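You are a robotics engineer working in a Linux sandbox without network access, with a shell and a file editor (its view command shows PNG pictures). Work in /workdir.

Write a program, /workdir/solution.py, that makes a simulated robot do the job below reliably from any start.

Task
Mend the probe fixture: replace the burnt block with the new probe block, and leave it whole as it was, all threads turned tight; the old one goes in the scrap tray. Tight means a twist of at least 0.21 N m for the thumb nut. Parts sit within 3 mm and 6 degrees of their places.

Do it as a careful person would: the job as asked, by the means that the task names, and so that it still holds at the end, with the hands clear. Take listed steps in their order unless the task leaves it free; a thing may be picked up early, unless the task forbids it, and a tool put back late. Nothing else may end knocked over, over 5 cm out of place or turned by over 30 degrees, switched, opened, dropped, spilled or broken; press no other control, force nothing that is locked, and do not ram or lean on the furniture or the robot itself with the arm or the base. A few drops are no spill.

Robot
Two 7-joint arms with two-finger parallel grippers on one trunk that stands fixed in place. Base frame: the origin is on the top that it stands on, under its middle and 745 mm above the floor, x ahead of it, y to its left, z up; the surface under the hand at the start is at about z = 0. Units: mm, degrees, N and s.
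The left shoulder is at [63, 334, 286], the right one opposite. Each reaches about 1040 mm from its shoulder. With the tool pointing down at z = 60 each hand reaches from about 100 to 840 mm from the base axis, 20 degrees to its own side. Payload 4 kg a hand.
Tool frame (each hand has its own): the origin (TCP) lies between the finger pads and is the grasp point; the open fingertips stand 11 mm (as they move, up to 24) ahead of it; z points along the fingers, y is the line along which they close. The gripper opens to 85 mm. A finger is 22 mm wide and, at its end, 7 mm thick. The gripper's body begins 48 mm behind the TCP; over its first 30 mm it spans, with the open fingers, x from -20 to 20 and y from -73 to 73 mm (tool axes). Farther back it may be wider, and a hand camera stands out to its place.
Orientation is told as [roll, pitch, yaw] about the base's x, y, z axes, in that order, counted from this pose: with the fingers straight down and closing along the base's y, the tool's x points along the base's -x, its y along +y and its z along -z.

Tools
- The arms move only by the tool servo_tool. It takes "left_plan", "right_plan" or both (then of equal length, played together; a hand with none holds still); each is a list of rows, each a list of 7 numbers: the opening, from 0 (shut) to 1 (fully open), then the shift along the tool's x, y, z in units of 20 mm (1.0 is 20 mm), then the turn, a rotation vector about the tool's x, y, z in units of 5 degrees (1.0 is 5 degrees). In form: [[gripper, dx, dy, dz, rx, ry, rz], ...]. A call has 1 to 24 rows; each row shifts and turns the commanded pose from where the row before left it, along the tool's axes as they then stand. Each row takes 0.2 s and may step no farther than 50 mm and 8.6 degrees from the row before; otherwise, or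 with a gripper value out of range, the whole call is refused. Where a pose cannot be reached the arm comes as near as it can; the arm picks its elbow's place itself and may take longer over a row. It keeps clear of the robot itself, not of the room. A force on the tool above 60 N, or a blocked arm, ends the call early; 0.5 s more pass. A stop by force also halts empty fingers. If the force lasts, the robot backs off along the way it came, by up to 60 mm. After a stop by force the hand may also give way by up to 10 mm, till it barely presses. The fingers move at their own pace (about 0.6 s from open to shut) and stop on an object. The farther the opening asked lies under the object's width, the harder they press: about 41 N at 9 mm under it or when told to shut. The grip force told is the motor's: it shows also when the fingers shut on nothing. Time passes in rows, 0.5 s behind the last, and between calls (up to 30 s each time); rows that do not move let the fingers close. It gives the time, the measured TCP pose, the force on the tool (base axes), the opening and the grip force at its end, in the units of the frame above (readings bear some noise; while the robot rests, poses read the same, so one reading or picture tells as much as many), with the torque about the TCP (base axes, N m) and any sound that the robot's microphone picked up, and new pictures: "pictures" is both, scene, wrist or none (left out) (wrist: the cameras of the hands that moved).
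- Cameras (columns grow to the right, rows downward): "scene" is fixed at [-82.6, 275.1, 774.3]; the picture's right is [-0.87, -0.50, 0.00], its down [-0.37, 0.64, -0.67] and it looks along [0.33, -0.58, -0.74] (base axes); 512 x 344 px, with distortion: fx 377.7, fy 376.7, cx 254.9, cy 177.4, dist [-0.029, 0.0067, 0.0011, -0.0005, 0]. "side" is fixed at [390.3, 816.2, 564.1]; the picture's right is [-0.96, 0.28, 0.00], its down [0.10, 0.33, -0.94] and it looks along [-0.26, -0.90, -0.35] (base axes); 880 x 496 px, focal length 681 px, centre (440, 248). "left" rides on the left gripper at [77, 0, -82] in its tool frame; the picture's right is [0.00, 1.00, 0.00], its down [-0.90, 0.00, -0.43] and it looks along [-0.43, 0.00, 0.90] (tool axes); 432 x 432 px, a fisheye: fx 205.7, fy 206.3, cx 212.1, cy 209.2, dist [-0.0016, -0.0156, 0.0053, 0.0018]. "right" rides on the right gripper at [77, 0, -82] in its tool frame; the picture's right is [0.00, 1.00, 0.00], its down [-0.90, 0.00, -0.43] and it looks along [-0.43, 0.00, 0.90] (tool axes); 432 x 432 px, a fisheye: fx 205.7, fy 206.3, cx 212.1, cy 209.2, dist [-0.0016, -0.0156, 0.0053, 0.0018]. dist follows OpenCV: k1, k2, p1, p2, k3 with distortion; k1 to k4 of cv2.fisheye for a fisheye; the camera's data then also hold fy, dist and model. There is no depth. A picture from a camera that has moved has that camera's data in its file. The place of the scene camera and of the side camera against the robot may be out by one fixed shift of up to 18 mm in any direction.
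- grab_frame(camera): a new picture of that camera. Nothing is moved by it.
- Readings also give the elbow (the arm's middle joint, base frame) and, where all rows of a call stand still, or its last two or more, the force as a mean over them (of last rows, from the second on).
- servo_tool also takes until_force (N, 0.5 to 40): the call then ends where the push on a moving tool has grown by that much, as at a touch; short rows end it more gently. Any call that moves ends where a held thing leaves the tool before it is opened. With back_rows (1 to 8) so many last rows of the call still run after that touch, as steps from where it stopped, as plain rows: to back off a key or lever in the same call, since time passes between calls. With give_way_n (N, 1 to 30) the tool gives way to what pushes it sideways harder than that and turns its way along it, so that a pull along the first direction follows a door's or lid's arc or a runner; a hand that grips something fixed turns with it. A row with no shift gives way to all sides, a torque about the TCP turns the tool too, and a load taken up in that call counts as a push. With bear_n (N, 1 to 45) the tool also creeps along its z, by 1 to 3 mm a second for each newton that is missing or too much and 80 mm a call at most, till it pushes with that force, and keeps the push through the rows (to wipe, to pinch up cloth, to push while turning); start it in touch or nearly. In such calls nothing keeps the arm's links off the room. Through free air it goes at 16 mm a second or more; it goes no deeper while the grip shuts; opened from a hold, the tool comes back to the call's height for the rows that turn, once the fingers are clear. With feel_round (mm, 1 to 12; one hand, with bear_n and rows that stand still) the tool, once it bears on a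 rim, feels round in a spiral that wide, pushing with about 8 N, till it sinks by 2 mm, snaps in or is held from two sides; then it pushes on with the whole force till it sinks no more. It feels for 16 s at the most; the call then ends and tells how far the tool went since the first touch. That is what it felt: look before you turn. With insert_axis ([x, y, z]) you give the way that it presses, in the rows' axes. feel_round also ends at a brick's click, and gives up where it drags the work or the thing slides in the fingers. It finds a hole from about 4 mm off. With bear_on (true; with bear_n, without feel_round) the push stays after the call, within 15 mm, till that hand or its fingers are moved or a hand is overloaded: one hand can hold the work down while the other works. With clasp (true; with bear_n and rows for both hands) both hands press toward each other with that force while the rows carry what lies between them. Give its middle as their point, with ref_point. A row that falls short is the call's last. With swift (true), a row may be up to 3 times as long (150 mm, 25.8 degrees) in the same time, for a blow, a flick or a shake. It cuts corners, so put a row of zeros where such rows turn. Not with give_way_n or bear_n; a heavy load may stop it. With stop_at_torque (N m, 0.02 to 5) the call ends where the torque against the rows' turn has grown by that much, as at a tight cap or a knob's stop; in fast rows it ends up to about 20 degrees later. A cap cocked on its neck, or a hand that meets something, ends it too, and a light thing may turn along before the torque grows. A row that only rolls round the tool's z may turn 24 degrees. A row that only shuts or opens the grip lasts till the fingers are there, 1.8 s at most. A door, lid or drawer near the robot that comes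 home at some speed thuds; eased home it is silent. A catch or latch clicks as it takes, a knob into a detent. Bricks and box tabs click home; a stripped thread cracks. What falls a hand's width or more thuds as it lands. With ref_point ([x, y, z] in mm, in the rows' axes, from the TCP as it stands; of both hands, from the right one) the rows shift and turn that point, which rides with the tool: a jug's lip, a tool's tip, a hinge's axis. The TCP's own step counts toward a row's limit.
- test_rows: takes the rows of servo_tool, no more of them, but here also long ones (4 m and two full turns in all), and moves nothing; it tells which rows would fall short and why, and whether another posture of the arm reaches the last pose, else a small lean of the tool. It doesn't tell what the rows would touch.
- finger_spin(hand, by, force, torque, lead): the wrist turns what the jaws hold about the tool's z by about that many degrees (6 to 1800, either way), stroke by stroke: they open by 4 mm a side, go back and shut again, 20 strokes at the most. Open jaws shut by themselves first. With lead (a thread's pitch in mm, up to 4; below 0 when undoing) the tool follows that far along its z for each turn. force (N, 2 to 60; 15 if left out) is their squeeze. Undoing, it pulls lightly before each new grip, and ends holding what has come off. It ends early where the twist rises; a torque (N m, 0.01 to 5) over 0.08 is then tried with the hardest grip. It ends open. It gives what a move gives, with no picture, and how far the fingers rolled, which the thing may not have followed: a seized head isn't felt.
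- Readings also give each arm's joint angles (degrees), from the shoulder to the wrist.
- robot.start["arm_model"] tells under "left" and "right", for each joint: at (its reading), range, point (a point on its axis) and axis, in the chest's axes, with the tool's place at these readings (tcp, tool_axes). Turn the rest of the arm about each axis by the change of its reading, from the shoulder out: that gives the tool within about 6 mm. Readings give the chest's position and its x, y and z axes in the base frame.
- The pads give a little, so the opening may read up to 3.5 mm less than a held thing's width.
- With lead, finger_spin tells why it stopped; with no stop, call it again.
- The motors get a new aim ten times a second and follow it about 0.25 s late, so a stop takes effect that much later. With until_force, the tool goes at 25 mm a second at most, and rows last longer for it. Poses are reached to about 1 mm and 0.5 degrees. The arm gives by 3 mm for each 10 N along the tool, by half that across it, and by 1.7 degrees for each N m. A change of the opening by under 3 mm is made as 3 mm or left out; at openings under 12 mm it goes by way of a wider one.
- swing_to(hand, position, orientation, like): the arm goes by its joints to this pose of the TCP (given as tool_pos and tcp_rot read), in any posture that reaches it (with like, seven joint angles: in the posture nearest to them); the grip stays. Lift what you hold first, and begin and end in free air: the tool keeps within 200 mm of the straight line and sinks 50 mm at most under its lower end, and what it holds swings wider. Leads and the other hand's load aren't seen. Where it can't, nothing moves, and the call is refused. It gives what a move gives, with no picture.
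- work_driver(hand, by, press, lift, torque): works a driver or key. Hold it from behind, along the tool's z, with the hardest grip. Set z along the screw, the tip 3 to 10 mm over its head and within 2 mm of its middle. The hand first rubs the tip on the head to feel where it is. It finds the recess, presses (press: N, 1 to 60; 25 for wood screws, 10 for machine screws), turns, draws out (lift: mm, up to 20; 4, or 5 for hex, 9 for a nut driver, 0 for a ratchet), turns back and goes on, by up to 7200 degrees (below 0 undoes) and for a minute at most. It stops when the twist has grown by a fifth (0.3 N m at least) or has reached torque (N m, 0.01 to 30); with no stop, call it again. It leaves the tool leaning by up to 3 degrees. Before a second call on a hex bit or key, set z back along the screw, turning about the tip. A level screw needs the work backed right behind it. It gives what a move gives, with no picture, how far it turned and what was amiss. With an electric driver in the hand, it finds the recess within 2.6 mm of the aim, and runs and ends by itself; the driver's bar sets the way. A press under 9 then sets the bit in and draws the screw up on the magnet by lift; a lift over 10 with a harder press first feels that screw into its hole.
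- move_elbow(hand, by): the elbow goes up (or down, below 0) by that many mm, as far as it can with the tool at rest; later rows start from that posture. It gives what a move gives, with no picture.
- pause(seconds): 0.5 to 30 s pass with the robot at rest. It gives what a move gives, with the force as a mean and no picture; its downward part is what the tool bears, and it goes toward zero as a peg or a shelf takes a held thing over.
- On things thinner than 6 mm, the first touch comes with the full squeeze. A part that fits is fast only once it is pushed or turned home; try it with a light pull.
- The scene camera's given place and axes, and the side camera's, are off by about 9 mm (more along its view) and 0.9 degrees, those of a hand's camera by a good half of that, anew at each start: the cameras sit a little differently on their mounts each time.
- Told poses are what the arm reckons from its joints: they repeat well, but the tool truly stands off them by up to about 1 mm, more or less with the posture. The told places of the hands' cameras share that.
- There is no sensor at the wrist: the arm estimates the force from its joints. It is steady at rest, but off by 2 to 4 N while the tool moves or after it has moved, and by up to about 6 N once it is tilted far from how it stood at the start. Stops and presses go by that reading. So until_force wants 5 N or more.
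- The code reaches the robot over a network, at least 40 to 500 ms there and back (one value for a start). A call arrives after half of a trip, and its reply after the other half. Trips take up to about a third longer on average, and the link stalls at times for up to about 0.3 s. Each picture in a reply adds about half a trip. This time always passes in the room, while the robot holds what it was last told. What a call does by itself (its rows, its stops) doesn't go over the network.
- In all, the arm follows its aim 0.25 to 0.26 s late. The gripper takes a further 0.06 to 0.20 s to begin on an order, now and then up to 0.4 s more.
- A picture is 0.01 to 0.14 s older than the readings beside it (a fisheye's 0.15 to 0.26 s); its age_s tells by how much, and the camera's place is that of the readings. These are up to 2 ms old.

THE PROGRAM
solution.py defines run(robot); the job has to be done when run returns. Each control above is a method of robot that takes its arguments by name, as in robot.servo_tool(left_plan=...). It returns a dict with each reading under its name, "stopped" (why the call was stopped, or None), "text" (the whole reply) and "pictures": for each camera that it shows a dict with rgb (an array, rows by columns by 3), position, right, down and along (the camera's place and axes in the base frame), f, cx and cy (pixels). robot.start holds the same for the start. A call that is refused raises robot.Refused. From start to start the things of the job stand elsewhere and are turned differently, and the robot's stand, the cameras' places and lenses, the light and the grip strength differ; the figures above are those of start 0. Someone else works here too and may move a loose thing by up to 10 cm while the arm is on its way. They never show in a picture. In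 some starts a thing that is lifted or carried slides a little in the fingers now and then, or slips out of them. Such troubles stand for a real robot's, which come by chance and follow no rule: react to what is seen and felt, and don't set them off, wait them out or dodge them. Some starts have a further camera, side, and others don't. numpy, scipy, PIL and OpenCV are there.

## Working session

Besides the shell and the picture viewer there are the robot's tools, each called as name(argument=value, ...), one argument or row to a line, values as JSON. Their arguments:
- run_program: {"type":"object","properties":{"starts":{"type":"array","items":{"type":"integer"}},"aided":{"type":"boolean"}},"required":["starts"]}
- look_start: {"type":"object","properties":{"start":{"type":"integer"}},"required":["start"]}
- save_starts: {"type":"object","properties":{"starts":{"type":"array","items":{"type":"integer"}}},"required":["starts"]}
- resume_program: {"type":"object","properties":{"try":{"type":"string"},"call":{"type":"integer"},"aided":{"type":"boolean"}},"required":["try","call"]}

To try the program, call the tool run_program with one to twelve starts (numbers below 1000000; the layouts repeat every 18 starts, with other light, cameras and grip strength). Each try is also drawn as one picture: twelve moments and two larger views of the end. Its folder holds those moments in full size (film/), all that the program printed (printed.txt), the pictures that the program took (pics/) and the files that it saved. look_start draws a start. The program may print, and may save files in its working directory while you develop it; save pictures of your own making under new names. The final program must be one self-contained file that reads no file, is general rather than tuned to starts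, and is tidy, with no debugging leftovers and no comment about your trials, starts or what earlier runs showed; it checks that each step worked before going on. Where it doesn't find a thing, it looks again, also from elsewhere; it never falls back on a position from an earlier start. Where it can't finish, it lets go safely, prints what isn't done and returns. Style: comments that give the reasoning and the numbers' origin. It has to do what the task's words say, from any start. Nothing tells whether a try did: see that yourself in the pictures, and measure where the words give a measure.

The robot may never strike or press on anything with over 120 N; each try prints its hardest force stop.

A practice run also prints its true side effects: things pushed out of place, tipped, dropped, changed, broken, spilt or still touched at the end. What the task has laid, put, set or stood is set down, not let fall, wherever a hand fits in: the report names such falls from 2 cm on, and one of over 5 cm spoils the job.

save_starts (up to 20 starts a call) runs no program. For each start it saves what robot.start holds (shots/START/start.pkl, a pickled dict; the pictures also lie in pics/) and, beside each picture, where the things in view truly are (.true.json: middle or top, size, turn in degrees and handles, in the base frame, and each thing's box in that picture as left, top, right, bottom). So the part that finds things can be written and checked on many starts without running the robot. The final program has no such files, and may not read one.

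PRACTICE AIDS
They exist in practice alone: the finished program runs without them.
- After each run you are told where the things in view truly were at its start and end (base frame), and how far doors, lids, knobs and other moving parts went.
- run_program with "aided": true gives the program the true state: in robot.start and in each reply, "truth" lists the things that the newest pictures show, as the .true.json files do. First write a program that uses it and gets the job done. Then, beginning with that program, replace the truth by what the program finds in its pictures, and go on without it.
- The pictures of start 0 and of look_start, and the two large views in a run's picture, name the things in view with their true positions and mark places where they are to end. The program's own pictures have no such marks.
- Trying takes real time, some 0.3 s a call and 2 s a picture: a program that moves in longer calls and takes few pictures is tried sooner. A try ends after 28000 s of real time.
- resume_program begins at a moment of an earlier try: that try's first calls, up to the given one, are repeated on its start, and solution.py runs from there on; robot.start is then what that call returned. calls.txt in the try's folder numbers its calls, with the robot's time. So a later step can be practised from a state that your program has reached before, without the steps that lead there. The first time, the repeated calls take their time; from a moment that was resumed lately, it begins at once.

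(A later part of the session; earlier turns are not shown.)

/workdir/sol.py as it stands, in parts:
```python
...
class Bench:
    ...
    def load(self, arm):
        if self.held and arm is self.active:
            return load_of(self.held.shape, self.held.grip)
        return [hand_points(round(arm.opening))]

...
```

```bash
cd /workdir; cat src/p7_job.py
```

```text
# ---------------------------------------------------------------------------------------------
# The job.

TIP_GAP = 2.2    # the fingertips stay this far above what a part lies on; the arm is true to 1 mm
SPARE = 22.0     # the fingers open so much wider than a part
TOUCH = 6.0      # N; the force reading is off by up to 4
SNUG, TIGHT = 0.35, 0.42  # N m; the torque reading is off by up to 0.19, so 0.21 is surely reached


class Job(Bench):

    # -- Planning

    def grips(self, thing):
        """(cost, tool pose in the thing's frame). Leaning and gripping off the middle extend the reach."""
        shape = thing.shape
        tip = fingertip(shape.size[1] - shape.disc)  # a nut is 1 mm less across its flats
        leans, shifts = ((0,), (0,)) if shape.disc else ((0, 10, -10, 20, -20, 30, -30, -40), (0, 15, -15, 30, -30))
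        for spin, lean, shift in itertools.product(shape.symmetry, leans, shifts):
            sin, cos = np.sin(np.radians(lean)), np.cos(np.radians(lean))
            tool = hand_down(shift + 0.7 * tip * sin, 0, TIP_GAP + tip * cos + 11 * abs(sin), 0, lean)
            yield abs(lean) / 12 + abs(shift) / 12, flat(0, 0, 0, spin) @ tool

    def targets(self, thing):
        """(cost, pose) of the ways in which a thing may lie in its home."""
        if thing.home == "tray":  # a block has 19 to spare at each end and 34 at each side
            return [(abs(x) / 20 + abs(y) / 20, self.tray.pose @ flat(x, y, TRAY_FLOOR, spin))
                    for x in (0, 10, -10) for y in (0, 12, -12) for spin in (0, 180)]
        # The plate goes back the way round that it was, if that can be done.
        return [(4.0 * bool(spin and thing is self.plate), self.seat(thing).spun(spin)) for spin in thing.shape.symmetry]

    def maps(self, thing):
        """Height maps to check the hand against where it holds the thing, by the thing's place."""
        around = self.room.heights(self.bodies(but=thing))
        return {"mat": around, "tray": around, "fixture": self.room.heights(self.bodies(but=thing, fixture=False))}

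    def effort(self, arm, thing, tool, heights):
        """The arm's strain in a pose, infinite if the hand can't stand and open there."""
        strain = arm.strain(tool)
        hand = [hand_points(thing.shape.size[1] + SPARE)]
        return strain if strain < np.inf and self.room.clearance(heights, hand, tool) >= 0 else np.inf

    def ways_home(self, arm, thing, pose, place, maps, limit):
        """The cheapest (cost, grip) by which an arm takes a thing from a pose straight home."""
        grips, targets, ways = list(self.grips(thing)), self.targets(thing), []
        for cost, grip in grips:
            cost += arm.strain(pose @ grip)
            if cost < np.inf:
                costs = [last for last, _ in targets] + arm.strain(Pose.stack([target @ grip for _, target in targets]))
                ways += [(cost + costs[i], grip, targets[i][1]) for i in np.argsort(costs)[:4] if costs[i] < np.inf]
        found = {}
        for cost, grip, target in sorted(ways, key=lambda way: way[0]):
            if (len(found) < limit and grip not in found and self.effort(arm, thing, pose @ grip, maps[place]) < np.inf
                    and self.effort(arm, thing, target @ grip, maps[thing.home]) < np.inf):
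                found[grip] = cost
        return [(cost, grip) for grip, cost in found.items()]

    def spots(self, thing, arms):
        """(cost, pose) of bare places within reach of these arms: near the fixture, with room around."""
        leeway = self.room.leeway(self.bodies(but=thing))
        middles = self.room.cells[::4, ::4].reshape(-1, 3)
        cost = norm(middles - self.fixture.p) / 150 + np.maximum(130 - self.room.read(self.room.openness, middles), 0) / 40
        for arm in arms:
            stretch = np.abs(norm(middles[:, :2] - arm.shoulder[:2]) - 480) / 210
            cost += np.where(stretch < 1, 2 * stretch ** 4, np.inf)
        for stop in thing.stops:
            cost += 4 * (norm(middles - stop) < 70)
        middles, cost = middles[cost < np.inf], cost[cost < np.inf]
        half, options = thing.shape.half, []
        for yaw in [0] if thing.shape.disc else range(0, 180, 15):
            axis = flat(0, 0, 0, yaw)(np.linspace(-1, 1, 7)[:, None] * [half[0] - half[1], 0, 0])
            room = self.room.read(leeway, middles[:, None] + axis).min(1) - half[1]
            total = np.where(room > 12, cost + np.maximum(45 - room, 0) / 10, np.inf)
            for _ in range(12 if thing.shape.disc else 3):
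                if len(total) and total.min() < np.inf:
                    best = np.argmin(total)
                    options.append((total[best], flat(*middles[best], yaw)))
                    total[norm(middles - middles[best]) < 40] = np.inf
        return sorted(options, key=lambda option: option[0])

    def stations(self, arm, thing):
        """(cost, pose) of places where this arm may set a thing down for an arm to take it home from."""
        maps, options = self.maps(thing), []
        for taker in self.arms:
            for cost, spot in self.spots(thing, {arm, taker})[:12]:
                for onward, _ in self.ways_home(taker, thing, spot, "mat", maps, 1):
                    total = cost + onward + self.change(taker, arm) + 4 * (taker in thing.unfit)
                    options += [(total, spot.spun(spin)) for spin in thing.shape.symmetry]
        return options

    def change(self, arm, before):
        """The cost of changing arms."""
        return 0 if arm is before else 1 if arm.calibrated else 1.5

    def carry(self, arm, thing, grip, options, place, before=()):
        """The best of these (cost, pose) options that the arm can carry the thing to, with the way to a hover over it.

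        The way begins where the arm is, or at the end of the keys before it.
        """
        start, load, maps = (before or [arm.aim])[-1], load_of(thing.shape, grip), self.maps(thing)
        costs = [cost + self.effort(arm, thing, pose @ grip, maps[place]) + abs(arm.twist(pose @ grip) - arm.twist(start)) / 300
                 for cost, pose in options]
        for index in [i for i in np.argsort(costs) if costs[i] < np.inf][:3 if before else 8]:
            tool = options[index][1] @ grip
            keys = Roadmap(arm, self.room, maps["mat"], load, start, self.above(tool, load, maps["mat"])).way(before, [tool])
            if keys:
                return index, keys
        return None, None

    # -- Picking up

    def approach(self, thing, goal):
        """Chooses arm and grip, if possible one that serves the whole way, and hovers over the thing."""
        maps, choices = self.maps(thing), []
        for arm in self.arms:
            extra = self.change(arm, self.active) + 4 * (arm in thing.unfit)
            if goal != "mat":
                ways = self.ways_home(arm, thing, thing.pose, thing.place, maps, 8)
                choices += [(cost + extra, arm, grip, True) for cost, grip in ways]
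            # Setting the thing down on the way is dear, but better than a poor grip.
            efforts = sorted(((cost + self.effort(arm, thing, thing.pose @ grip, maps[thing.place]), grip)
                              for cost, grip in self.grips(thing)), key=lambda option: option[0])
            detour = (3 if thing.home == "fixture" else 6) + 3 * len(thing.stops) + extra
            choices += [(cost + detour, arm, grip, False) for cost, grip in efforts[:8] if cost < np.inf]
        stations = functools.cache(lambda arm: self.stations(arm, thing))
        for _, arm, grip, direct in sorted(choices, key=lambda choice: choice[0]):
            self.use(arm)
            self.calibrate(arm)
            arm.opening, tool = thing.shape.size[1] + SPARE, thing.pose @ grip
            keys = self.route(arm, self.above(tool, self.load(arm), self.room.heights(self.bodies())), then=[tool])
            if keys:
                before = [*keys, tool, self.above(tool, load_of(thing.shape, grip), maps["mat"])]
                options, place = (self.targets(thing), thing.home) if direct else (stations(arm), "mat")
                if self.carry(arm, thing, grip, options, place, before)[1]:
                    thing.direct = direct
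                    arm.follow(keys)
                    return arm, grip
        raise Trouble(f"no hand can take the {thing.name} anywhere")

    def remeasure_fixture(self, view):
        """The arm errs by up to 1 mm with its posture, so the base is measured anew from each."""
        pose, agree = fit_pose([view], BASE, self.fixture, [1, 1, 0, 0, 0, 0.5], (3, 2))
        if agree > 0.5:
            self.move_fixture(pose)

    def remeasure(self, thing, view):
        """Measures a thing on the mat from close by. False if it isn't where it was."""
        before = thing.pose
        sight = self.spot(thing, view, before.p, 20) or self.spot(thing, view, before.p, 140)
        if sight is None:
            thing.place = None
            return False
        self.note(thing, sight[0])
        distance, angle = before.gap(thing.pose)
        return distance < 14 and angle < 8

    def holds(self, arm, thing):
        """The pads give, so the opening reads up to 3.5 less than the thing's width."""
        return -5.5 < arm.width - thing.shape.size[1] < 3

    def pick(self, thing, goal):
        arm, grip = self.approach(thing, goal)
        view = self.look(arm)
        if thing.place == "fixture":
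            self.remeasure_fixture(view)
        elif not self.remeasure(thing, view):
            print(f"The {thing.name} has been moved.")
            return
        self.room.take_in(view, self.bodies())
        tool = thing.pose @ grip
        arm.follow([tool.at_height(arm.aim.p[2])])
        if arm.feel_to(tool.p[2], 10):
            raise Trouble(f"a finger met something on the way down to the {thing.name}")
        if thing.place == "mat":
            pose, agree = fit_pose([self.look(arm)], thing.shape, thing.pose, LEVEL)
            if agree < 0.35 or norm(pose.p - thing.pose.p) > 5:
                raise Trouble(f"the {thing.name} is no longer between the fingers")
        screwed = thing.shape is NUT and thing.place == "fixture"
        if screwed:
            self.unscrew(arm, thing)
            grip = grip.spun(arm.pose.yaw - tool.yaw)
        else:
            arm.grip(thing.shape.size[1] - 12)  # 9 under the width gives the hardest squeeze
        if not self.holds(arm, thing):
            raise Trouble(f"the fingers closed to {arm.width:.0f} mm on the {thing.name}")
        # The fingers centre the thing and square it up; only its place along them is as seen.
        along = grip.R[:, 1] * np.dot(grip.R[:, 1], thing.pose.inverse()(arm.pose.p))
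        thing.grip = Pose(thing.pose.inverse()(arm.pose.p) - along, grip.R)
        source, thing.place = thing.place, "hand"
        if source == "mat":
            thing.stops.append(thing.pose.p)
        hover = self.above(arm.aim, self.load(arm), self.room.heights(self.bodies()))
        if source == "fixture" and arm.feel_to(arm.aim.p[2] + STUD_TOP + 2 - thing.pose.p[2], 15):
            arm.feel_to(tool.p[2] + thing.pose.p[2] - SEAT[thing.shape], TOUCH)
            arm.grip(thing.shape.size[1] + SPARE)
            thing.place = source
            raise Trouble(f"the {thing.name} does not come off its stud")
        arm.follow([hover])

    # -- Threads

    def stroke_range(self, arm, nut):
        """How far the hand can roll on its stud, clockwise and anticlockwise of where it is.

        The span is a multiple of 30 degrees, so that the fingers meet the nut's twelve flats.
        """
        heights, limits = self.maps(nut)["fixture"], []
        for way in (-1, 1):
            angles = list(itertools.takewhile(
                lambda a: abs(arm.twist(arm.aim) + a) < 140 and self.effort(arm, nut, arm.aim.spun(a), heights) < np.inf,
                range(way * 10, way * 181, way * 10)))
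            limits.append(next((a for a in angles[::-1] if arm.obstacle([arm.aim.spun(a / 2), arm.aim.spun(a)]) is None), 0))
        span = min((limits[1] - limits[0]) // 30 * 30, 180)
        if span < 60:
            nut.unfit.add(arm)
            raise Trouble("the hand has no room to turn the nut")
        low = np.clip(-arm.twist(arm.aim) - span / 2, limits[0], limits[1] - span)
        return low, low + span

    def stroke(self, arm, angle, rise, squeeze, back=True, **options):
        """Shuts on the nut and turns it, then opens and turns back. Gives why it stopped, if it did."""
        arm.opening = NUT.size[1] - squeeze
        rows = arm.still() + arm.roll(angle, rise)
        if back:
            arm.opening = NUT.size[1] + 11
            rows += arm.still() + arm.roll(-angle)
        return arm.play(rows, **options)

    def unscrew(self, arm, nut):
        """Turns a nut off its thread and ends holding it."""
        low, high = self.stroke_range(arm, nut)
        arm.play(arm.roll(low))
        lead = NUT_PITCH / 360
        left = max(NUT_TRAVEL - (nut.pose.p[2] - SEAT[NUT]) / lead, 0)
        # A turn too many does no harm, as the free nut spins on the stud's tip.
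        count = int(np.ceil((left + 250) / (high - low)))
        for i in range(count):
            rise = lead * np.clip(left - i * (high - low), 0, high - low)
            stopped = self.stroke(arm, high - low, rise, 14, back=i < count - 1)
            nut.pose = nut.pose.moved(rise * UP)
            if stopped:
                raise Trouble(stopped)

    def tighten(self, arm):
        """Turns the nut by small steps with the hardest grip. True once it is tight.

        At rest the torque reads steadily. A weak hand may slip before it reads enough; that shows
        as the nut's corners push the fingers apart, and takes well over the twist asked for.
        """
        arm.grip(0)
        narrowest = arm.width
        for _ in range(15):
            arm.play(arm.roll(-3))
            narrowest = min(narrowest, arm.width)
            if arm.reading("ft_torque")[2] >= TIGHT or arm.width > narrowest + 0.8:
                arm.play(arm.roll(-3))  # one step more for a margin
                return True
        return False

    def screw_on(self, arm, nut):
        """Turns the nut, which is held on its stud's tip, down and tight."""
        centre = hand_down(*arm.aim.p, arm.aim.yaw)
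        arm.follow([centre])
        low, high = self.stroke_range(arm, nut)
        arm.play(arm.roll(high))  # turning backward first lets it drop into the thread's start
        nut.pose, nut.place = self.seat(nut).moved(NUT_TRAVEL * NUT_PITCH / 360 * UP), "fixture"
        lowest = SEAT[NUT] + TIP_GAP + fingertip(NUT.size[1] - 1)
        turned, tight = 0, False
        while not tight:
            if turned > 1.5 * NUT_TRAVEL:
                raise Trouble("the nut turns and turns without coming tight")
            sink = np.clip(arm.aim.p[2] - lowest, 0, (high - low) * NUT_PITCH / 360 + (turned < 300))
            stopped = self.stroke(arm, low - high, -sink, 7, stop_at_torque=SNUG)
            if stopped and "torque" not in stopped:
                raise Trouble(stopped)
            angle = (centre.yaw + high - arm.pose.yaw + 20) % 360 - 20
            turned += angle if stopped else high - low
            if stopped or turned > NUT_TRAVEL + 200:
                if stopped:  # a stop may also be the reading's noise; back by whole flats, and try it
                    arm.grip(NUT.size[1] + 11)
                    arm.play(arm.roll(angle // 30 * 30))
                tight = self.tighten(arm)
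                print("turned", turned, tight)
                arm.grip(NUT.size[1] + 11)
                if not tight:
                    turned += 45
                    arm.follow(arm.arc(arm.aim, centre.spun(high).at_height(max(arm.aim.p[2], lowest))))
        if turned < NUT_TRAVEL - 450:
            raise Trouble(f"the nut jammed after {turned:.0f} degrees")
        nut.pose = self.seat(nut)

    # -- Putting down

    def measure_grip(self, arm, thing):
        """Measures how the thing sits in the fingers, where it may have slid. Gives the picture."""
        view = arm.look()
        if not self.holds(arm, thing):
            raise Trouble(f"the {thing.name} has slipped out")
        expected = view.tool @ thing.grip.inverse()
        spread = [4, 1, 1.5, 0, 0, 0] if thing.shape.disc else [6, 1.5, 3, 1, 5, 1.5]
        pose, agree = fit_pose([view], thing.shape, expected, spread)
        print("grip", thing.name, np.round((expected.inverse() @ pose).p, 1), np.round(turn_of((expected.inverse() @ pose).R), 1), round(agree, 2))
        if agree > 0.5:
            thing.grip = pose.inverse() @ view.tool
        view.clear &= ~view.cover((view.tool @ thing.grip.inverse())(thing.shape.hull), 4)
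        return view

    def underside(self, arm, thing):
        return (arm.pose @ thing.grip.inverse()).p[2]

    def let_go(self, arm, thing, place):
        thing.pose, thing.place = arm.pose @ thing.grip.inverse(), place
        thing.pose = flat(*thing.pose.p[:2], {"mat": 0, "tray": TRAY_FLOOR}.get(place, thing.pose.p[2]), thing.pose.yaw)
        arm.grip(thing.shape.size[1] + SPARE)

    def rise(self, arm, least=25):
        arm.follow([self.above(arm.aim, self.load(arm), self.room.heights(self.bodies()), least)])

    def lower_onto(self, arm, thing, target):
        """Lowers the held thing till it touches. Gives how far above the target that was."""
        tool = target @ thing.grip
        arm.follow([tool.at_height(arm.aim.p[2])])
        arm.feel_to(tool.p[2] - 4, TOUCH)
        return self.underside(arm, thing) - target.p[2]

    def set_aside(self, arm, thing):
        """Sets the held thing on bare mat, where an arm can take it home from."""
        options = self.stations(arm, thing)
        index, keys = self.carry(arm, thing, thing.grip, options, "mat")
        if keys is None:
            raise Trouble(f"there is no room to set the {thing.name} down")
        arm.follow(keys)
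        spot = options[index][1]
        self.measure_grip(arm, thing)
        if self.lower_onto(arm, thing, spot) > 4:
            raise Trouble(f"something lies where the {thing.name} was to go")
        self.let_go(arm, thing, "mat")
        self.rise(arm)
        self.remeasure(thing, self.look(arm))

    def put_home(self, arm, thing):
        index, keys = self.carry(arm, thing, thing.grip, self.targets(thing), thing.home)
        if keys is None:
            thing.direct = False
            return
        arm.follow(keys)
        view = self.measure_grip(arm, thing)
        if thing.home == "tray":
            if not self.remeasure(self.tray, view):
                print("The scrap tray has been moved.")
                return
            if self.lower_onto(arm, thing, self.targets(thing)[index][1]) > 6:
                raise Trouble("the burnt block did not get down to the tray's floor")
            self.let_go(arm, thing, "tray")
            self.rise(arm)
            return
        self.remeasure_fixture(view)
        target = self.targets(thing)[index][1]
        if thing.shape is NUT:
            target = target.moved(NUT_TRAVEL * NUT_PITCH / 360 * UP)
        short = self.lower_onto(arm, thing, target)
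        print("short", round(short, 1))
        for search in ({}, {"feel_round": 4}):  # it may stand on a stud's tip or on the shoulder under it
            if short > 2.5:
                arm.play(arm.still(4), bear_n=8, **search)
                arm.feel_to(arm.aim.p[2] - 3, 5)  # a stop at a touch also takes back what is left of the spiral
                short = self.underside(arm, thing) - target.p[2]
                print("felt", round(short, 1))
        if short > 2.5:
            raise Trouble(f"the {thing.name} does not go down on its stud")
        if thing.shape is NUT:
            self.screw_on(arm, thing)
        else:
            self.let_go(arm, thing, "fixture")
            thing.pose = target
        self.rise(arm)
        self.look(arm)

    # -- The whole

    def back_off(self, thing):
        """After a trouble: takes stock of what the hand holds, and lifts it clear."""
        arm = self.active
        if thing.place == "hand" and not self.holds(arm, thing):
            thing.pose, thing.place = arm.pose @ thing.grip.inverse(), None
        if thing.place != "hand":
            arm.grip(thing.shape.size[1] + SPARE)
        self.rise(arm, least=0)

    def bring(self, thing, goal):
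        """Gets a thing to the mat or its home, whatever befalls it on the way."""
        for _ in range(16):
            if thing.place == goal:
                print(f"The {thing.name} is {'in' if goal == 'tray' else 'on'} the {goal}.")
                return
            try:
                if goal == "tray" and self.tray.place is None:
                    self.search(self.tray)
                elif thing.place is None:
                    self.search(thing)
                elif thing.place != "hand":
                    self.pick(thing, goal)
                elif thing.direct:
                    self.put_home(self.active, thing)
                else:
                    self.set_aside(self.active, thing)
            except Trouble as trouble:
                print(f"Trouble with the {thing.name}: {trouble}.")
                self.back_off(thing)
        raise Trouble(f"the {thing.name} could not be brought to the {goal}")

    def mend(self):
        self.survey()
        for thing in (*self.nuts, self.plate):
            self.bring(thing, "mat")
        for thing in (self.burnt, self.fresh, self.plate, *self.nuts):
            self.bring(thing, thing.home)
        self.retire(self.active)


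def run(robot):
    job = Job(robot)
    try:
        job.mend()
        print("The fixture is mended.")
    except Trouble as trouble:
        print(f"Not finished: {trouble}.")
```

```bash
cd /workdir; cat dev_solution.py spy.py build.sh ed.py lg.sh ev.sh replay.py mock.py data.py tn.py tv.py; ls runs | tail -30
```

```text
import sys; sys.path.insert(0,'/workdir')
import spy
def run(robot): spy.dev(robot)
import sys, time, pickle, builtins, traceback, numpy as np
class Spy:
    def __init__(s,robot):
        s.r=robot; s.start=robot.start; s.Refused=robot.Refused; s.f=open('log.txt','w'); s.n=0; s.t=0; s.truth={}; s.rp=open('replies.pkl','wb'); pickle.dump(dict(robot.start),s.rp)
    def log(s,*a): s.f.write(' '.join(map(str,a))+'\n'); s.f.flush()
    def __getattr__(s,name):
        def call(**kw):
            s.n+=1; fr=[f.name for f in traceback.extract_stack()[:-1] if f.filename.endswith('sol.py') and not f.name.startswith('<') and f.name not in('__call__','run','mend','bring','play')]
            try: r=getattr(s.r,name)(**kw)
            except s.Refused as e: s.log(s.n,name,'REFUSED',e); raise
            pickle.dump((name,r),s.rp); s.rp.flush()
            h='left' if 'left_plan' in kw or 'left' in (kw.get('camera'),kw.get('hand')) else 'right'
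            o={k:v for k,v in kw.items() if not k.endswith('plan') and k not in('camera','hand','position','orientation','like')}
            if name=='test_rows':
                if 'every row' not in r['text']: s.log(s.n,'/'.join(fr),'TEST',r['text'][:260].replace('\n',' '))
            else:
                s.t=r.get('time',s.t)
                tr=''
                if 'truth' in r:
                    for t in r['truth']:
                        if 'centre' in t and name=='grab_frame' and t['name'][:5] in('thumb','guide','probe','burnt','scrap'):
                            tr+=f" {t['name'].split()[0]}{t['centre']}{t['yaw']:.0f}/{t['tilt']}".replace(', ',',').replace('.0,',',').replace('.0]',']')
                snd=[f'{k}={v}' for k,v in r.items() if 'sound' in k or 'heard' in k]
                s.log(s.n,s.t,'/'.join(fr),h[0],len(kw.get(h+'_plan',[])),o or '',r.get(h+'_tool_pos'),r.get(h+'_tcp_rot'),'F',r.get(h+'_wrist_force'),'Tz',r.get(h+'_ft_torque',[0,0,0])[2],'w',r.get(h+'_grip_width'),'STOP '+r['stopped'] if r['stopped'] else '',*snd,tr)
                if name=='grab_frame': pickle.dump((r['pictures'][h],{k:v for k,v in r.items() if k not in('pictures','text')}),open(f'v{s.n:03d}.pkl','wb'))
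            return r
        return call
def dev(robot,quiet=True,body=None):
    sys.path.insert(0,'/workdir'); import shutil; shutil.copy('/workdir/sol.py','sol_used.py'); import sol
    spy=Spy(robot); t0=time.time(); notes=[]
    def pr(*a):
        m=' '.join(map(str,a)); spy.log('##',m)
        if not quiet or m.startswith(('Trouble','Not','The fixture','calibrated')) or 'moved' in m: notes.append(f'[{spy.n}] '+m[:150])
    sol.print=pr
    J=[]; init=sol.Job.__init__
    def i2(self,r): init(self,r); J.append(self)
    sol.Job.__init__=i2
    try: (body or sol.run)(spy)
    except Exception: spy.log(traceback.format_exc()); notes.append(traceback.format_exc()[-500:])
    j=J[0]; pickle.dump({a.name:a.mount for a in j.arms},open('mount.pkl','wb'))
    builtins.print('\n'.join(notes[:4]+notes[4:][-3:] if quiet else notes)); builtins.print('sim',spy.t,'real',round(time.time()-t0))
#!/bin/bash
cd /workdir; cat src/p*.py > sol.py
import sys
def rep(f,a,b,n=1):
    p='/workdir/src/'+f; s=open(p).read()
    assert s.count(a)>=1,('missing',f,a[:70])
    assert n==0 or s.count(a)==n,('count',s.count(a),f,a[:70])
    open(p,'w').write(s.replace(a,b))
def cut(f,a,b,new):
    """replace from start of a up to (not including) b"""
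    p='/workdir/src/'+f; s=open(p).read(); i=s.index(a); j=s.index(b,i+1) if b else len(s)
    open(p,'w').write(s[:i]+new+s[j:])
#!/bin/bash
# lg.sh run_start from to [width]
awk -v a=$2 -v b=$3 '{ if ($1+0>0) n=$1+0; if (n>=a && n<=b) print }' /workdir/runs/$1/log.txt | sed 's/, /,/g; s/stopped in row//; s/(left hand)//; s/(right hand)//; s/; the commanded pose[a-zA-Z ,'"'"']*//; s/the force on the tool changed by as much as was asked/force/; s/hand would fall short//' | cut -c1-${4:-200}
#!/bin/bash
# ev.sh run from to : notes and pictures with the truth of one thing (regex), tests counted
awk -v a=$2 -v b=$3 '{ if ($1+0>0) n=$1+0; if (n>=a && n<=b) print }' /workdir/runs/$1/log.txt | python3 -c "
import sys,re
k=sys.argv[1]; t=0; last=''
for l in sys.stdin:
    if ' TEST ' in l: t+=1; continue
    if l.startswith('##'): print(l.strip()[:120]); continue
    w=l.split()
    if len(w)<4: continue
    m=re.search(r'\[([-\d., ]+)\] \[([-\d., ]+)\] F',l)
    if m: last='@%.0f,%.0f,%.0f'%eval(m[1])+'/%.0f'%eval(m[2])[2]+' w'+re.search(r' w ([\d.]+)',l)[1]
    if 'STOP' in l and 'as much as' not in l and 'torque' not in l: print(w[0],w[2],last,l[l.index('STOP'):].strip()[:110])
    if 'None None' in l: print(w[0],w[2].replace('/look',''),w[3],last,*re.findall(r'(?:%s)\[\S+'%k,l),f'({t} tests failed)' if t else ''); t=0
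" "${4:-zzz}"
import pickle,importlib.util,sys
class Stop(BaseException): pass
class Fake:
    class Refused(Exception): pass
    def __init__(s,run,upto):
        f=open(f'/workdir/runs/{run}/replies.pkl','rb'); s.start=pickle.load(f); s.R=[]; s.n=0; s.upto=upto; s.free=False
        try:
            while True: s.R.append(pickle.load(f))
        except EOFError: pass
    def __getattr__(s,name):
        def call(**kw):
            if s.free and name=='test_rows': return dict(text='every row is in reach',stopped=None)
            if s.n>=s.upto or s.n>=len(s.R) or s.R[s.n][0]!=name: raise Stop(s.n,name)
            s.n+=1; return s.R[s.n-1][1]
        return call
def replay(run,upto,used=True,quiet=True):
    """runs the program on the logged replies; gives (module, job) as they stood before call upto+1"""
    sp=importlib.util.spec_from_file_location('m',f'/workdir/runs/{run}/sol_used.py' if used else '/workdir/sol.py'); m=importlib.util.module_from_spec(sp); sp.loader.exec_module(m)
    if quiet: m.print=lambda *a:None
    r=Fake(run,upto); j=m.Job(r)
    try: j.mend()
    except Stop as e:
        if e.args[0]<upto: print('diverged',e.args)
    except m.Trouble as t: print('trouble',t)
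    r.free=True; m.print=print
    return m,j
# kinematic mock without pictures: planning only. State comes from a replay of an old run.
import sys,time,pickle,replay,numpy as np,sol
from sol import *
from devlib import R2rpy,rpy2R
class Mock:
    class Refused(Exception): pass
    def __init__(s,rd): s.start=dict(rd); s.rd=dict(rd); s.job=None; s.path=0
    def test_rows(s,**k): return dict(text='every row is in reach',stopped=None)
    def swing_to(s,hand,position,orientation,like): s.rd[hand+'_tool_pos']=position; s.rd[hand+'_tcp_rot']=orientation; return {**s.rd,'stopped':None}
    def servo_tool(s,**k):
        h='left' if 'left_plan' in k else 'right'; p=Pose(s.rd[h+'_tool_pos'],rpy2R(s.rd[h+'_tcp_rot']))
        for r in k[h+'_plan']: p=p.nudged(np.multiply(r[1:],[20,20,20,5,5,5]))
        s.rd[h+'_tool_pos']=p.p.tolist(); s.rd[h+'_tcp_rot']=R2rpy(p.R).tolist(); s.rd[h+'_grip_width']=85*r[0]; return {**s.rd,'stopped':None}
class J(Job):
    def look(s,arm): return None
    def calibrate(s,arm): arm.calibrated=True
    def remeasure_fixture(s,v): pass
    def remeasure(s,t,v): return True
    def measure_grip(s,a,t): pass
    def holds(s,a,t): return True
    def unscrew(s,a,n): print('   range',s.stroke_range(a,n))
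    def screw_on(s,a,n): print('   range',s.stroke_range(a,n)); n.pose=s.seat(n); n.place='fixture'
    def lower_onto(s,a,t,target): a.follow([target@t.grip]); return 0
    def let_go(s,a,t,place): Job.let_go(s,a,t,place); print('  ',t.name,a.name,place,np.round(t.pose.p[:2]),round(t.pose.yaw),'lean',round(180-a.pose.tilt),'t',round(time.time()-T0))
    def survey(s): pass
def make(run,n):
    m,o=replay.replay(run,n); j=J(Mock(o.link.readings))
    cv=lambda p:p and Pose(p.p,p.R)
    j.fixture=cv(o.fixture); j.room.seen,j.room.pale=o.room.seen,o.room.pale
    for a,b in zip(j.things,o.things): a.pose,a.place=cv(b.pose),b.place
    for t in (*j.nuts,j.plate,j.burnt): t.pose,t.place=j.seat(t),'fixture'
    v=View(o.link.robot.start['pictures']['left'],j.arms[0]); v.clear[:]=False; j.room.take_in(v,j.bodies()); j.room.take_in=lambda *a:None
    for a,b in zip(j.arms,o.arms): a.parked=b.parked
    j.active=j.arms[o.active.name=='right']; j.active.calibrated=True
    return j
if __name__=='__main__':
    sol.fit_pose=lambda v,sh,p,*a:(p,1)
    for run,n in zip(sys.argv[1::2],sys.argv[2::2]):
        j=make(run,int(n)); T0=time.time(); print(run); sol.print=lambda *a: print(*a) if 'Trouble' in a[0] else None
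        try: j.mend()
        except Trouble as t: print('FAIL',t)
from tv import *
import replay
NAMES={'probe block':BLOCK,'burnt block':BLOCK,'guide plate':PLATE,'thumb nut':NUT,'scrap tray':TRAY}
def views(run):
    """(call, View, truth) for every picture of a run"""
    F=replay.Fake(run,0); rd=dict(F.start); M=pickle.load(open(f'runs/{run}/mount.pkl','rb'))
    for n,(name,r) in enumerate(F.R,1):
        rd.update(r)
        if name=='grab_frame':
            h=next(iter(r['pictures'])); a=FA(h); a.pose=Pose(rd[h+'_tool_pos'],rpy2R(rd[h+'_tcp_rot'])); a.width=rd[h+'_grip_width']; a.mount=M[h]
            yield n,View(r['pictures'][h],a),[t for t in r.get('truth',[]) if t['name'] in NAMES and 'centre' in t]
def tpose(t): return flat(*t['centre'][:2],t['centre'][2]-NAMES[t['name']].reach/2,t['yaw'])
from tv import *
import sol
def loadv(run,n):
    c,r=pickle.load(open(f'runs/{run}/v{n:03d}.pkl','rb'))
    L=[l for l in open(f'runs/{run}/log.txt') if l.split()[0].isdigit() and int(l.split()[0])<=n and ' TEST ' not in l]
    h={'l':'left','r':'right'}[L[-1].split()[3]]
    import re
    l=[l for l in L if l.split()[3]==h[0] and 'None None' not in l][-1]
    m=re.search(r'(\[[-\d., ]+\]) (\[[-\d., ]+\]) F.* w ([\d.]+)',l)
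    a=FA(h); a.pose=Pose(eval(m[1]),rpy2R(eval(m[2]))); a.width=float(m[3]); a.mount=pickle.load(open(f'runs/{run}/mount.pkl','rb'))[h]
    return View(c,a),r.get('truth',[])
if __name__=='__main__':
    ims=[]
    for n in map(int,sys.argv[2:]):
        v,T=loadv(sys.argv[1],n)
        t=min([t for t in T if t['name']=='thumb nut'],key=lambda t:norm(np.array(t['centre'])-v.tool.p))
        P=flat(*t['centre'][:2],t['centre'][2]-8,0); o=[]
        for con in((1.2,-.5,-.3),(1,0,-1.05),(1,.3,-1.4)):
            NUT.contrast=con
            p,ag=fit_pose([v],NUT,P.moved([1,-1,1]),[4,4,1.5,0,0,0]); o.append(f'{np.round(p.p-P.p,1)} {ag:.2f}')
        print(n,np.round(P.p-v.tool.p,1),*o)
        NUT.contrast=(1,0,-1.05); im=draw(v,[(NUT,p)],4); u=(v.project(p.p+[0,0,16])*4).astype(int); ims.append(im[u[1]-150:u[1]+150,u[0]-150:u[0]+150])
    Image.fromarray(np.hstack(ims)).save('/tmp/a.png')
import sys,glob,pickle,time; sys.path.insert(0,'/workdir')
from sol import *
from devlib import rpy2R
from PIL import Image
class FA:
    def __init__(s,n): s.name=n; s.mount=np.zeros(6)
def load12(s):
    arms={h:FA(h) for h in('left','right')}; V=[]; T={}
    st=pickle.load(open(f'shots/{s}/start.pkl','rb'))
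    for i in range(9):
        c,last=pickle.load(open(f'runs/012_start{s}/p{i:03d}.pkl','rb'))
        for t in last['truth']:
            if 'centre' in t: T[t['name']]=t
        h=min(arms,key=lambda h:norm(np.array(last[h+'_tool_pos'])-c['position'])); a=arms[h]
        a.pose=Pose(last[h+'_tool_pos'],rpy2R(last[h+'_tcp_rot'])); a.width=last[h+'_grip_width']
        V.append(View(c,a))
    return V,T,arms
def tp(t,z=0): return flat(*t['centre'][:2],z,t['yaw'])
def err(p,t): return np.round([*(p.p-t.p)[:2],wrap(p.yaw-t.yaw,180)],2).tolist()
def draw(v,items,sc=2,edges=True):
    im=np.clip(v.rgb*100,0,255).astype(np.uint8); im[~v.clear]//=2; im=cv2.resize(im,None,fx=sc,fy=sc,interpolation=cv2.INTER_CUBIC)
    for sh,p in items:
        for u in v.project(p(sh.points)): cv2.circle(im,tuple(((u+.5)*sc-.5).round().astype(int).tolist()),0,(255,0,255),-1)
        if edges:
            for u in find_edges(v,sh,p,2,sh.contrasts[0])[1]: cv2.circle(im,tuple(((u+.5)*sc-.5).round().astype(int).tolist()),1,(255,0,0),-1)
    return im
if __name__=='__main__':
  for s in [0,1,2,3,4,5,6,7,8,9,11,14]:
    V,T,arms=load12(s); F=tp(T['guide plate']); t0=time.time()
    out=[]
    for sh,n in((BASE,'guide plate'),(BLOCK,'probe block'),(TRAY,'scrap tray')):
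        r=match(V[3],sh,0,(250,0),650,count=2); out.append(f"{r[0][0]:.2f}/{r[1][0]:.2f} {norm(r[0][1].p[:2]-T[n]['centre'][:2]) if n in T else -1:.0f}")
    t1=time.time()
    f0=match(V[3],BASE,0,(250,0),650)[0][1]
    f,ag=calibrate(V[3:8],f0); a=V[3].arm
    B=tp(T['probe block']); b,q=fit_pose([V[8]],BLOCK,match(V[8],BLOCK,0,B.p,50)[0][1],[5,5,0,0,0,5])
    print(s,out,'| fix',err(f,F),round(ag,2),np.round(a.mount,1),'blk',err(b,B),round(q,2),'t %.1f %.1f'%(t1-t0,time.time()-t1))
012_start14
012_start2
012_start3
012_start4
012_start5
012_start6
012_start7
012_start8
012_start9
013_start0
013_start4
013_start9
014_start4
015_start4
016_start0
016_start1
016_start2
016_start3
016_start5
016_start7
016_start8
016_start9
017_start2
018_start0
019_start1
019_start3
019_start5
019_start7
019_start8
019_start9
```

```bash
cd /workdir; grep -h "^## grip" runs/01[3-9]_start*/log.txt | sed 's/## grip //; s/  */ /g' | awk '{print}' | python3 -c "
import sys,re,numpy as np
for l in sys.stdin:
    v=[float(x) for x in re.findall(r'-?\d+\.\d*',l)]
    if len(v)==7 and (max(map(abs,v[:3]))>1.5 or max(map(abs,v[3:6]))>1.5 or v[6]<0.7): print(l.strip())
" | head -50; grep -c "^## grip" runs/01[3-9]_start*/log.txt | awk -F: '{s+=$2} END {print s}'; grep -H "left the tool" runs/01[3-9]_start*/log.txt | grep -v '##' | sed 's/, /,/g' | cut -c1-150
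```

```text
thumb nut [ 1.6 -0.4 2.9] [0. 0. 0.] 0.72
burnt block [-2.8 -1.5 -1.3] [-0.4 -0.1 -0.1] 0.85
thumb nut [ 0.7 -2.1 -0.7] [0. 0. 0.] 0.9
burnt block [-0.3 -0.3 1.9] [ 0.1 -0.1 -0.1] 0.85
probe block [ 1.3 2.6 -6.6] [-0.2 -0.1 0.1] 0.5
probe block [-0.3 2.4 -6.8] [ 0.1 0.1 -0.6] 0.97
probe block [-4.3 2.6 -6.8] [-0.1 0. -0.3] 0.67
probe block [-4.2 2.5 -6.2] [-0.1 0.1 -0.2] 0.59
probe block [-4.1 2.7 -6.7] [-0. 0.4 -0.5] 0.68
probe block [ 0.1 2.7 -6.6] [ 0.2 -0.1 -0.4] 0.99
burnt block [ 0.5 -0.8 -8.5] [-0.2 -0.8 -0.6] 1.0
burnt block [-0.6 -0.1 -0.1] [-0.8 8. -0.2] 0.82
burnt block [-1.2 0.3 -2.6] [ 1.1 4. -1.3] 0.53
probe block [ 0.2 -0.2 -2. ] [-0.1 0.7 -0.2] 1.0
burnt block [-0.6 0.5 -3.2] [0.2 0.2 0. ] 0.92
probe block [ 2.5 0.1 -0.1] [ 0.1 -1.1 0.1] 0.49
thumb nut [-0.7 1.6 -2.2] [0. 0. 0.] 1.0
thumb nut [ 0.8 1.6 -2.4] [0. 0. 0.] 1.0
thumb nut [ 0.1 0.6 -1.6] [0. 0. 0.] 0.97
thumb nut [ 1.1 0.9 -1.8] [0. 0. 0.] 1.0
thumb nut [ 1.6 0.8 -3.1] [0. 0. 0.] 0.79
78
runs/016_start2/log.txt:80 237.2 pick/follow l 2  [177.1,-103.5,110.5] [0.2,0.0,-165.3] F [-0.5,0.3,-1.4] Tz -0.07 w 15.7 STOP stopped in row 2 (left 
runs/016_start2/log.txt:116 271.2 set_aside/go_over/follow l 9  [288.4,-7.4,93.9] [0.1,0.0,105.1] F [-1.5,1.6,-0.1] Tz 0.03 w 35.6 STOP stopped in row
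runs/019_start1/log.txt:153 320.5 set_aside/follow l 13  [177.4,-106.7,95.2] [0.3,0.4,90.6] F [0.4,-0.8,-1.7] Tz 0.18 w 36.0 STOP stopped in row 6 (le
runs/019_start3/log.txt:224 540.1 put_home/follow l 18  [197.1,-113.0,81.2] [-0.2,0.2,164.1] F [0.3,-0.4,1.4] Tz 0.05 w 36.4 STOP stopped in row 4 (le
runs/019_start7/log.txt:139 316.0 pick/feel_to l 11 {'until_force': 15} [178.3,-265.6,87.9] [0.3,0.3,89.9] F [-0.1,-1.5,0.9] Tz -0.13 w 28.0 STOP stop
```

```bash
cd /workdir; grep -H -B3 -A2 "fell short" runs/019_start*/log.txt runs/018_start*/log.txt | sed 's/, /,/g; s/runs.0//; s/.log.txt//' | cut -c1-170 | head -40; python - <<'E'
import pickle
f=open('/workdir/runs/019_start8/replies.pkl','rb'); s=pickle.load(f)
for i in range(12):
    n,r=pickle.load(f)
    if n=='servo_tool': break
print({k:v for k,v in r.items() if k not in('pictures','truth','text')}); print(r['text'][:600])
E
```

```text
19_start5-## felt 38.2
19_start5-226 471.4 put_home l 4 {'bear_n': 8,'feel_round': 4} [176.8,-263.1,87.3] [0.2,-0.5,87.5] F [-0.5,-2.7,8.4] Tz 0.08 w 40.0  
19_start5-227 472.2 put_home/feel_to l 1 {'until_force': 5} [177.6,-263.2,87.0] [-0.1,-0.6,88.5] F [1.3,-1.7,9.0] Tz 0.07 w 40.0  
19_start5:## Trouble with the probe block: the arm fell short.
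19_start5-228 473.3 back_off/rise/follow l 2  [178.2,-260.4,94.2] [-0.1,-0.1,88.5] F [1.7,-0.7,-0.3] Tz 0.07 w 40.0  
19_start5:## Not finished: the arm fell short.
--
19_start7-608 856.1 search/watch/follow r 19  [120.0,-716.3,294.8] [0.0,0.1,89.9] F [0.1,0.1,0.5] Tz 0.12 w 62.4  
19_start7-609 856.1 search/watch/look/look r 0  None None F None Tz 0 w None   probe[61,-188,15]51/0 guide[272,40,5]-60/0 thumb[206,-24,8]-124/0 thumb[191,-104,8]173/0 bu
19_start7-611 861.0 search/watch/follow r 24  [124.4,-367.8,295.3] [0.1,0.0,166.4] F [0.5,0.0,2.0] Tz -0.01 w 62.4  
19_start7:## Trouble with the burnt block: the arm fell short.
19_start7-612 862.0 back_off/grip r 2  [124.4,-367.6,295.3] [-0.1,0.0,166.3] F [0.7,0.3,1.9] Tz -0.01 w 62.4  
19_start7-613 863.0 back_off/rise/follow r 2  [124.4,-367.6,295.3] [0.0,0.0,166.3] F [0.5,0.2,1.9] Tz -0.02 w 62.4  
--
19_start7-821 1103.2 search/watch/follow r 19  [120.0,-714.9,294.8] [-0.1,-0.1,90.1] F [-0.6,1.3,0.3] Tz -0.02 w 62.4  
19_start7-822 1103.2 search/watch/look/look r 0  None None F None Tz 0 w None   probe[61,-188,15]51/0 guide[272,40,5]-60/0 thumb[206,-24,8]-124/0 thumb[191,-104,8]173/0 b
19_start7-824 1108.1 search/watch/follow r 24  [124.9,-366.5,294.8] [0.1,-0.1,166.3] F [-0.8,-0.8,0.1] Tz 0.09 w 62.4  
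19_start7:## Trouble with the burnt block: the arm fell short.
19_start7-825 1109.0 back_off/grip r 2  [125.0,-366.7,295.0] [-0.1,-0.1,166.2] F [-0.9,-0.6,0.3] Tz 0.08 w 62.4  
19_start7-826 1110.0 back_off/rise/follow r 2  [125.0,-366.7,295.0] [-0.1,-0.1,166.2] F [-0.9,-0.7,0.1] Tz 0.1 w 62.4  
--
19_start9-## The burnt block is in the tray.
19_start9-127 325.6 pick/approach/use/retire/follow l 24  [290.6,243.7,348.2] [-0.2,-0.1,166.9] F [-0.3,0.3,-0.2] Tz 0.07 w 62.4  
19_start9-128 327.2 pick/approach/use/retire/follow l 4  [291.0,298.3,373.8] [-0.3,-0.1,-180.0] F [-0.4,0.8,0.4] Tz 0.11 w 62.4  
19_start9:## Trouble with the probe block: the arm fell short.
19_start9-129 328.3 back_off/grip l 2  [290.9,298.0,373.6] [-0.4,-0.2,179.9] F [-0.4,0.8,0.4] Tz 0.11 w 62.4  
19_start9-130 329.6 back_off/rise/follow l 2  [290.9,298.0,373.7] [-0.4,-0.2,179.9] F [-0.3,0.9,0.4] Tz 0.11 w 62.4  
{'stopped': None, 'time': 5.6, 'left_tool_pos': [303.0, 268.9, 368.2], 'left_tcp_rot': [0.2, 0.1, 165.2], 'left_wrist_force': [1.3, -1.2, -1.7], 'left_ft_torque': [0.2, 0.05, -0.08], 'left_grip_width': 85.2, 'left_grasp_force': 0.0, 'left_joint angles': [52.8, -11.5, 30.9, 103.9, 5.7, 85.9, -8.1], 'left_elbow': [15.9, 397.7, 698.9], 'right_tool_pos': [476.0, -581.3, 269.4], 'right_tcp_rot': [0.0, -0.1, 0.0], 'right_wrist_force': [0.0, -0.1, -0.2], 'right_ft_torque': [-0.08, 0.06, -0.02], 'right_grip_width': 85.2, 'right_grasp_force': 0.1, 'right_joint angles': [-13.9, 26.9, 27.7, 80.8, -12.6, 75.3, -137.8], 'right_elbow': [246.2, -382.0, 660.1], "left joints allow a turn about the tool's z of": [250.0, -170.0], 'chest position': [-0.1, -0.0, 285.8], 'chest axes': [[1.0, 0.0, 0.0], [0.0, 1.0, 0.0], [0.0, 0.0, 1.0]]}
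time: 5.6
left_tool_pos: [303.0, 268.9, 368.2]
left_tcp_rot: [0.2, 0.1, 165.2]
left_wrist_force: [1.3, -1.2, -1.7]
left_ft_torque: [0.2, 0.05, -0.08]
left_grip_width: 85.2
left_grasp_force: 0.0
left_joint angles: [52.8, -11.5, 30.9, 103.9, 5.7, 85.9, -8.1]
left_elbow: [15.9, 397.7, 698.9]
right_tool_pos: [476.0, -581.3, 269.4]
right_tcp_rot: [0.0, -0.1, 0.0]
right_wrist_force: [0.0, -0.1, -0.2]
right_ft_torque: [-0.08, 0.06, -0.02]
right_grip_width: 85.2
right_grasp_force: 0.1
right_joint angles: [-13.9, 26.9, 27.7, 80.8, -12.6, 75.3, -137.8]
right_elbow: [246.2, -382.0, 660.1]
left joints allgrep: runs/018_start*/log.txt: No such file or directory
```

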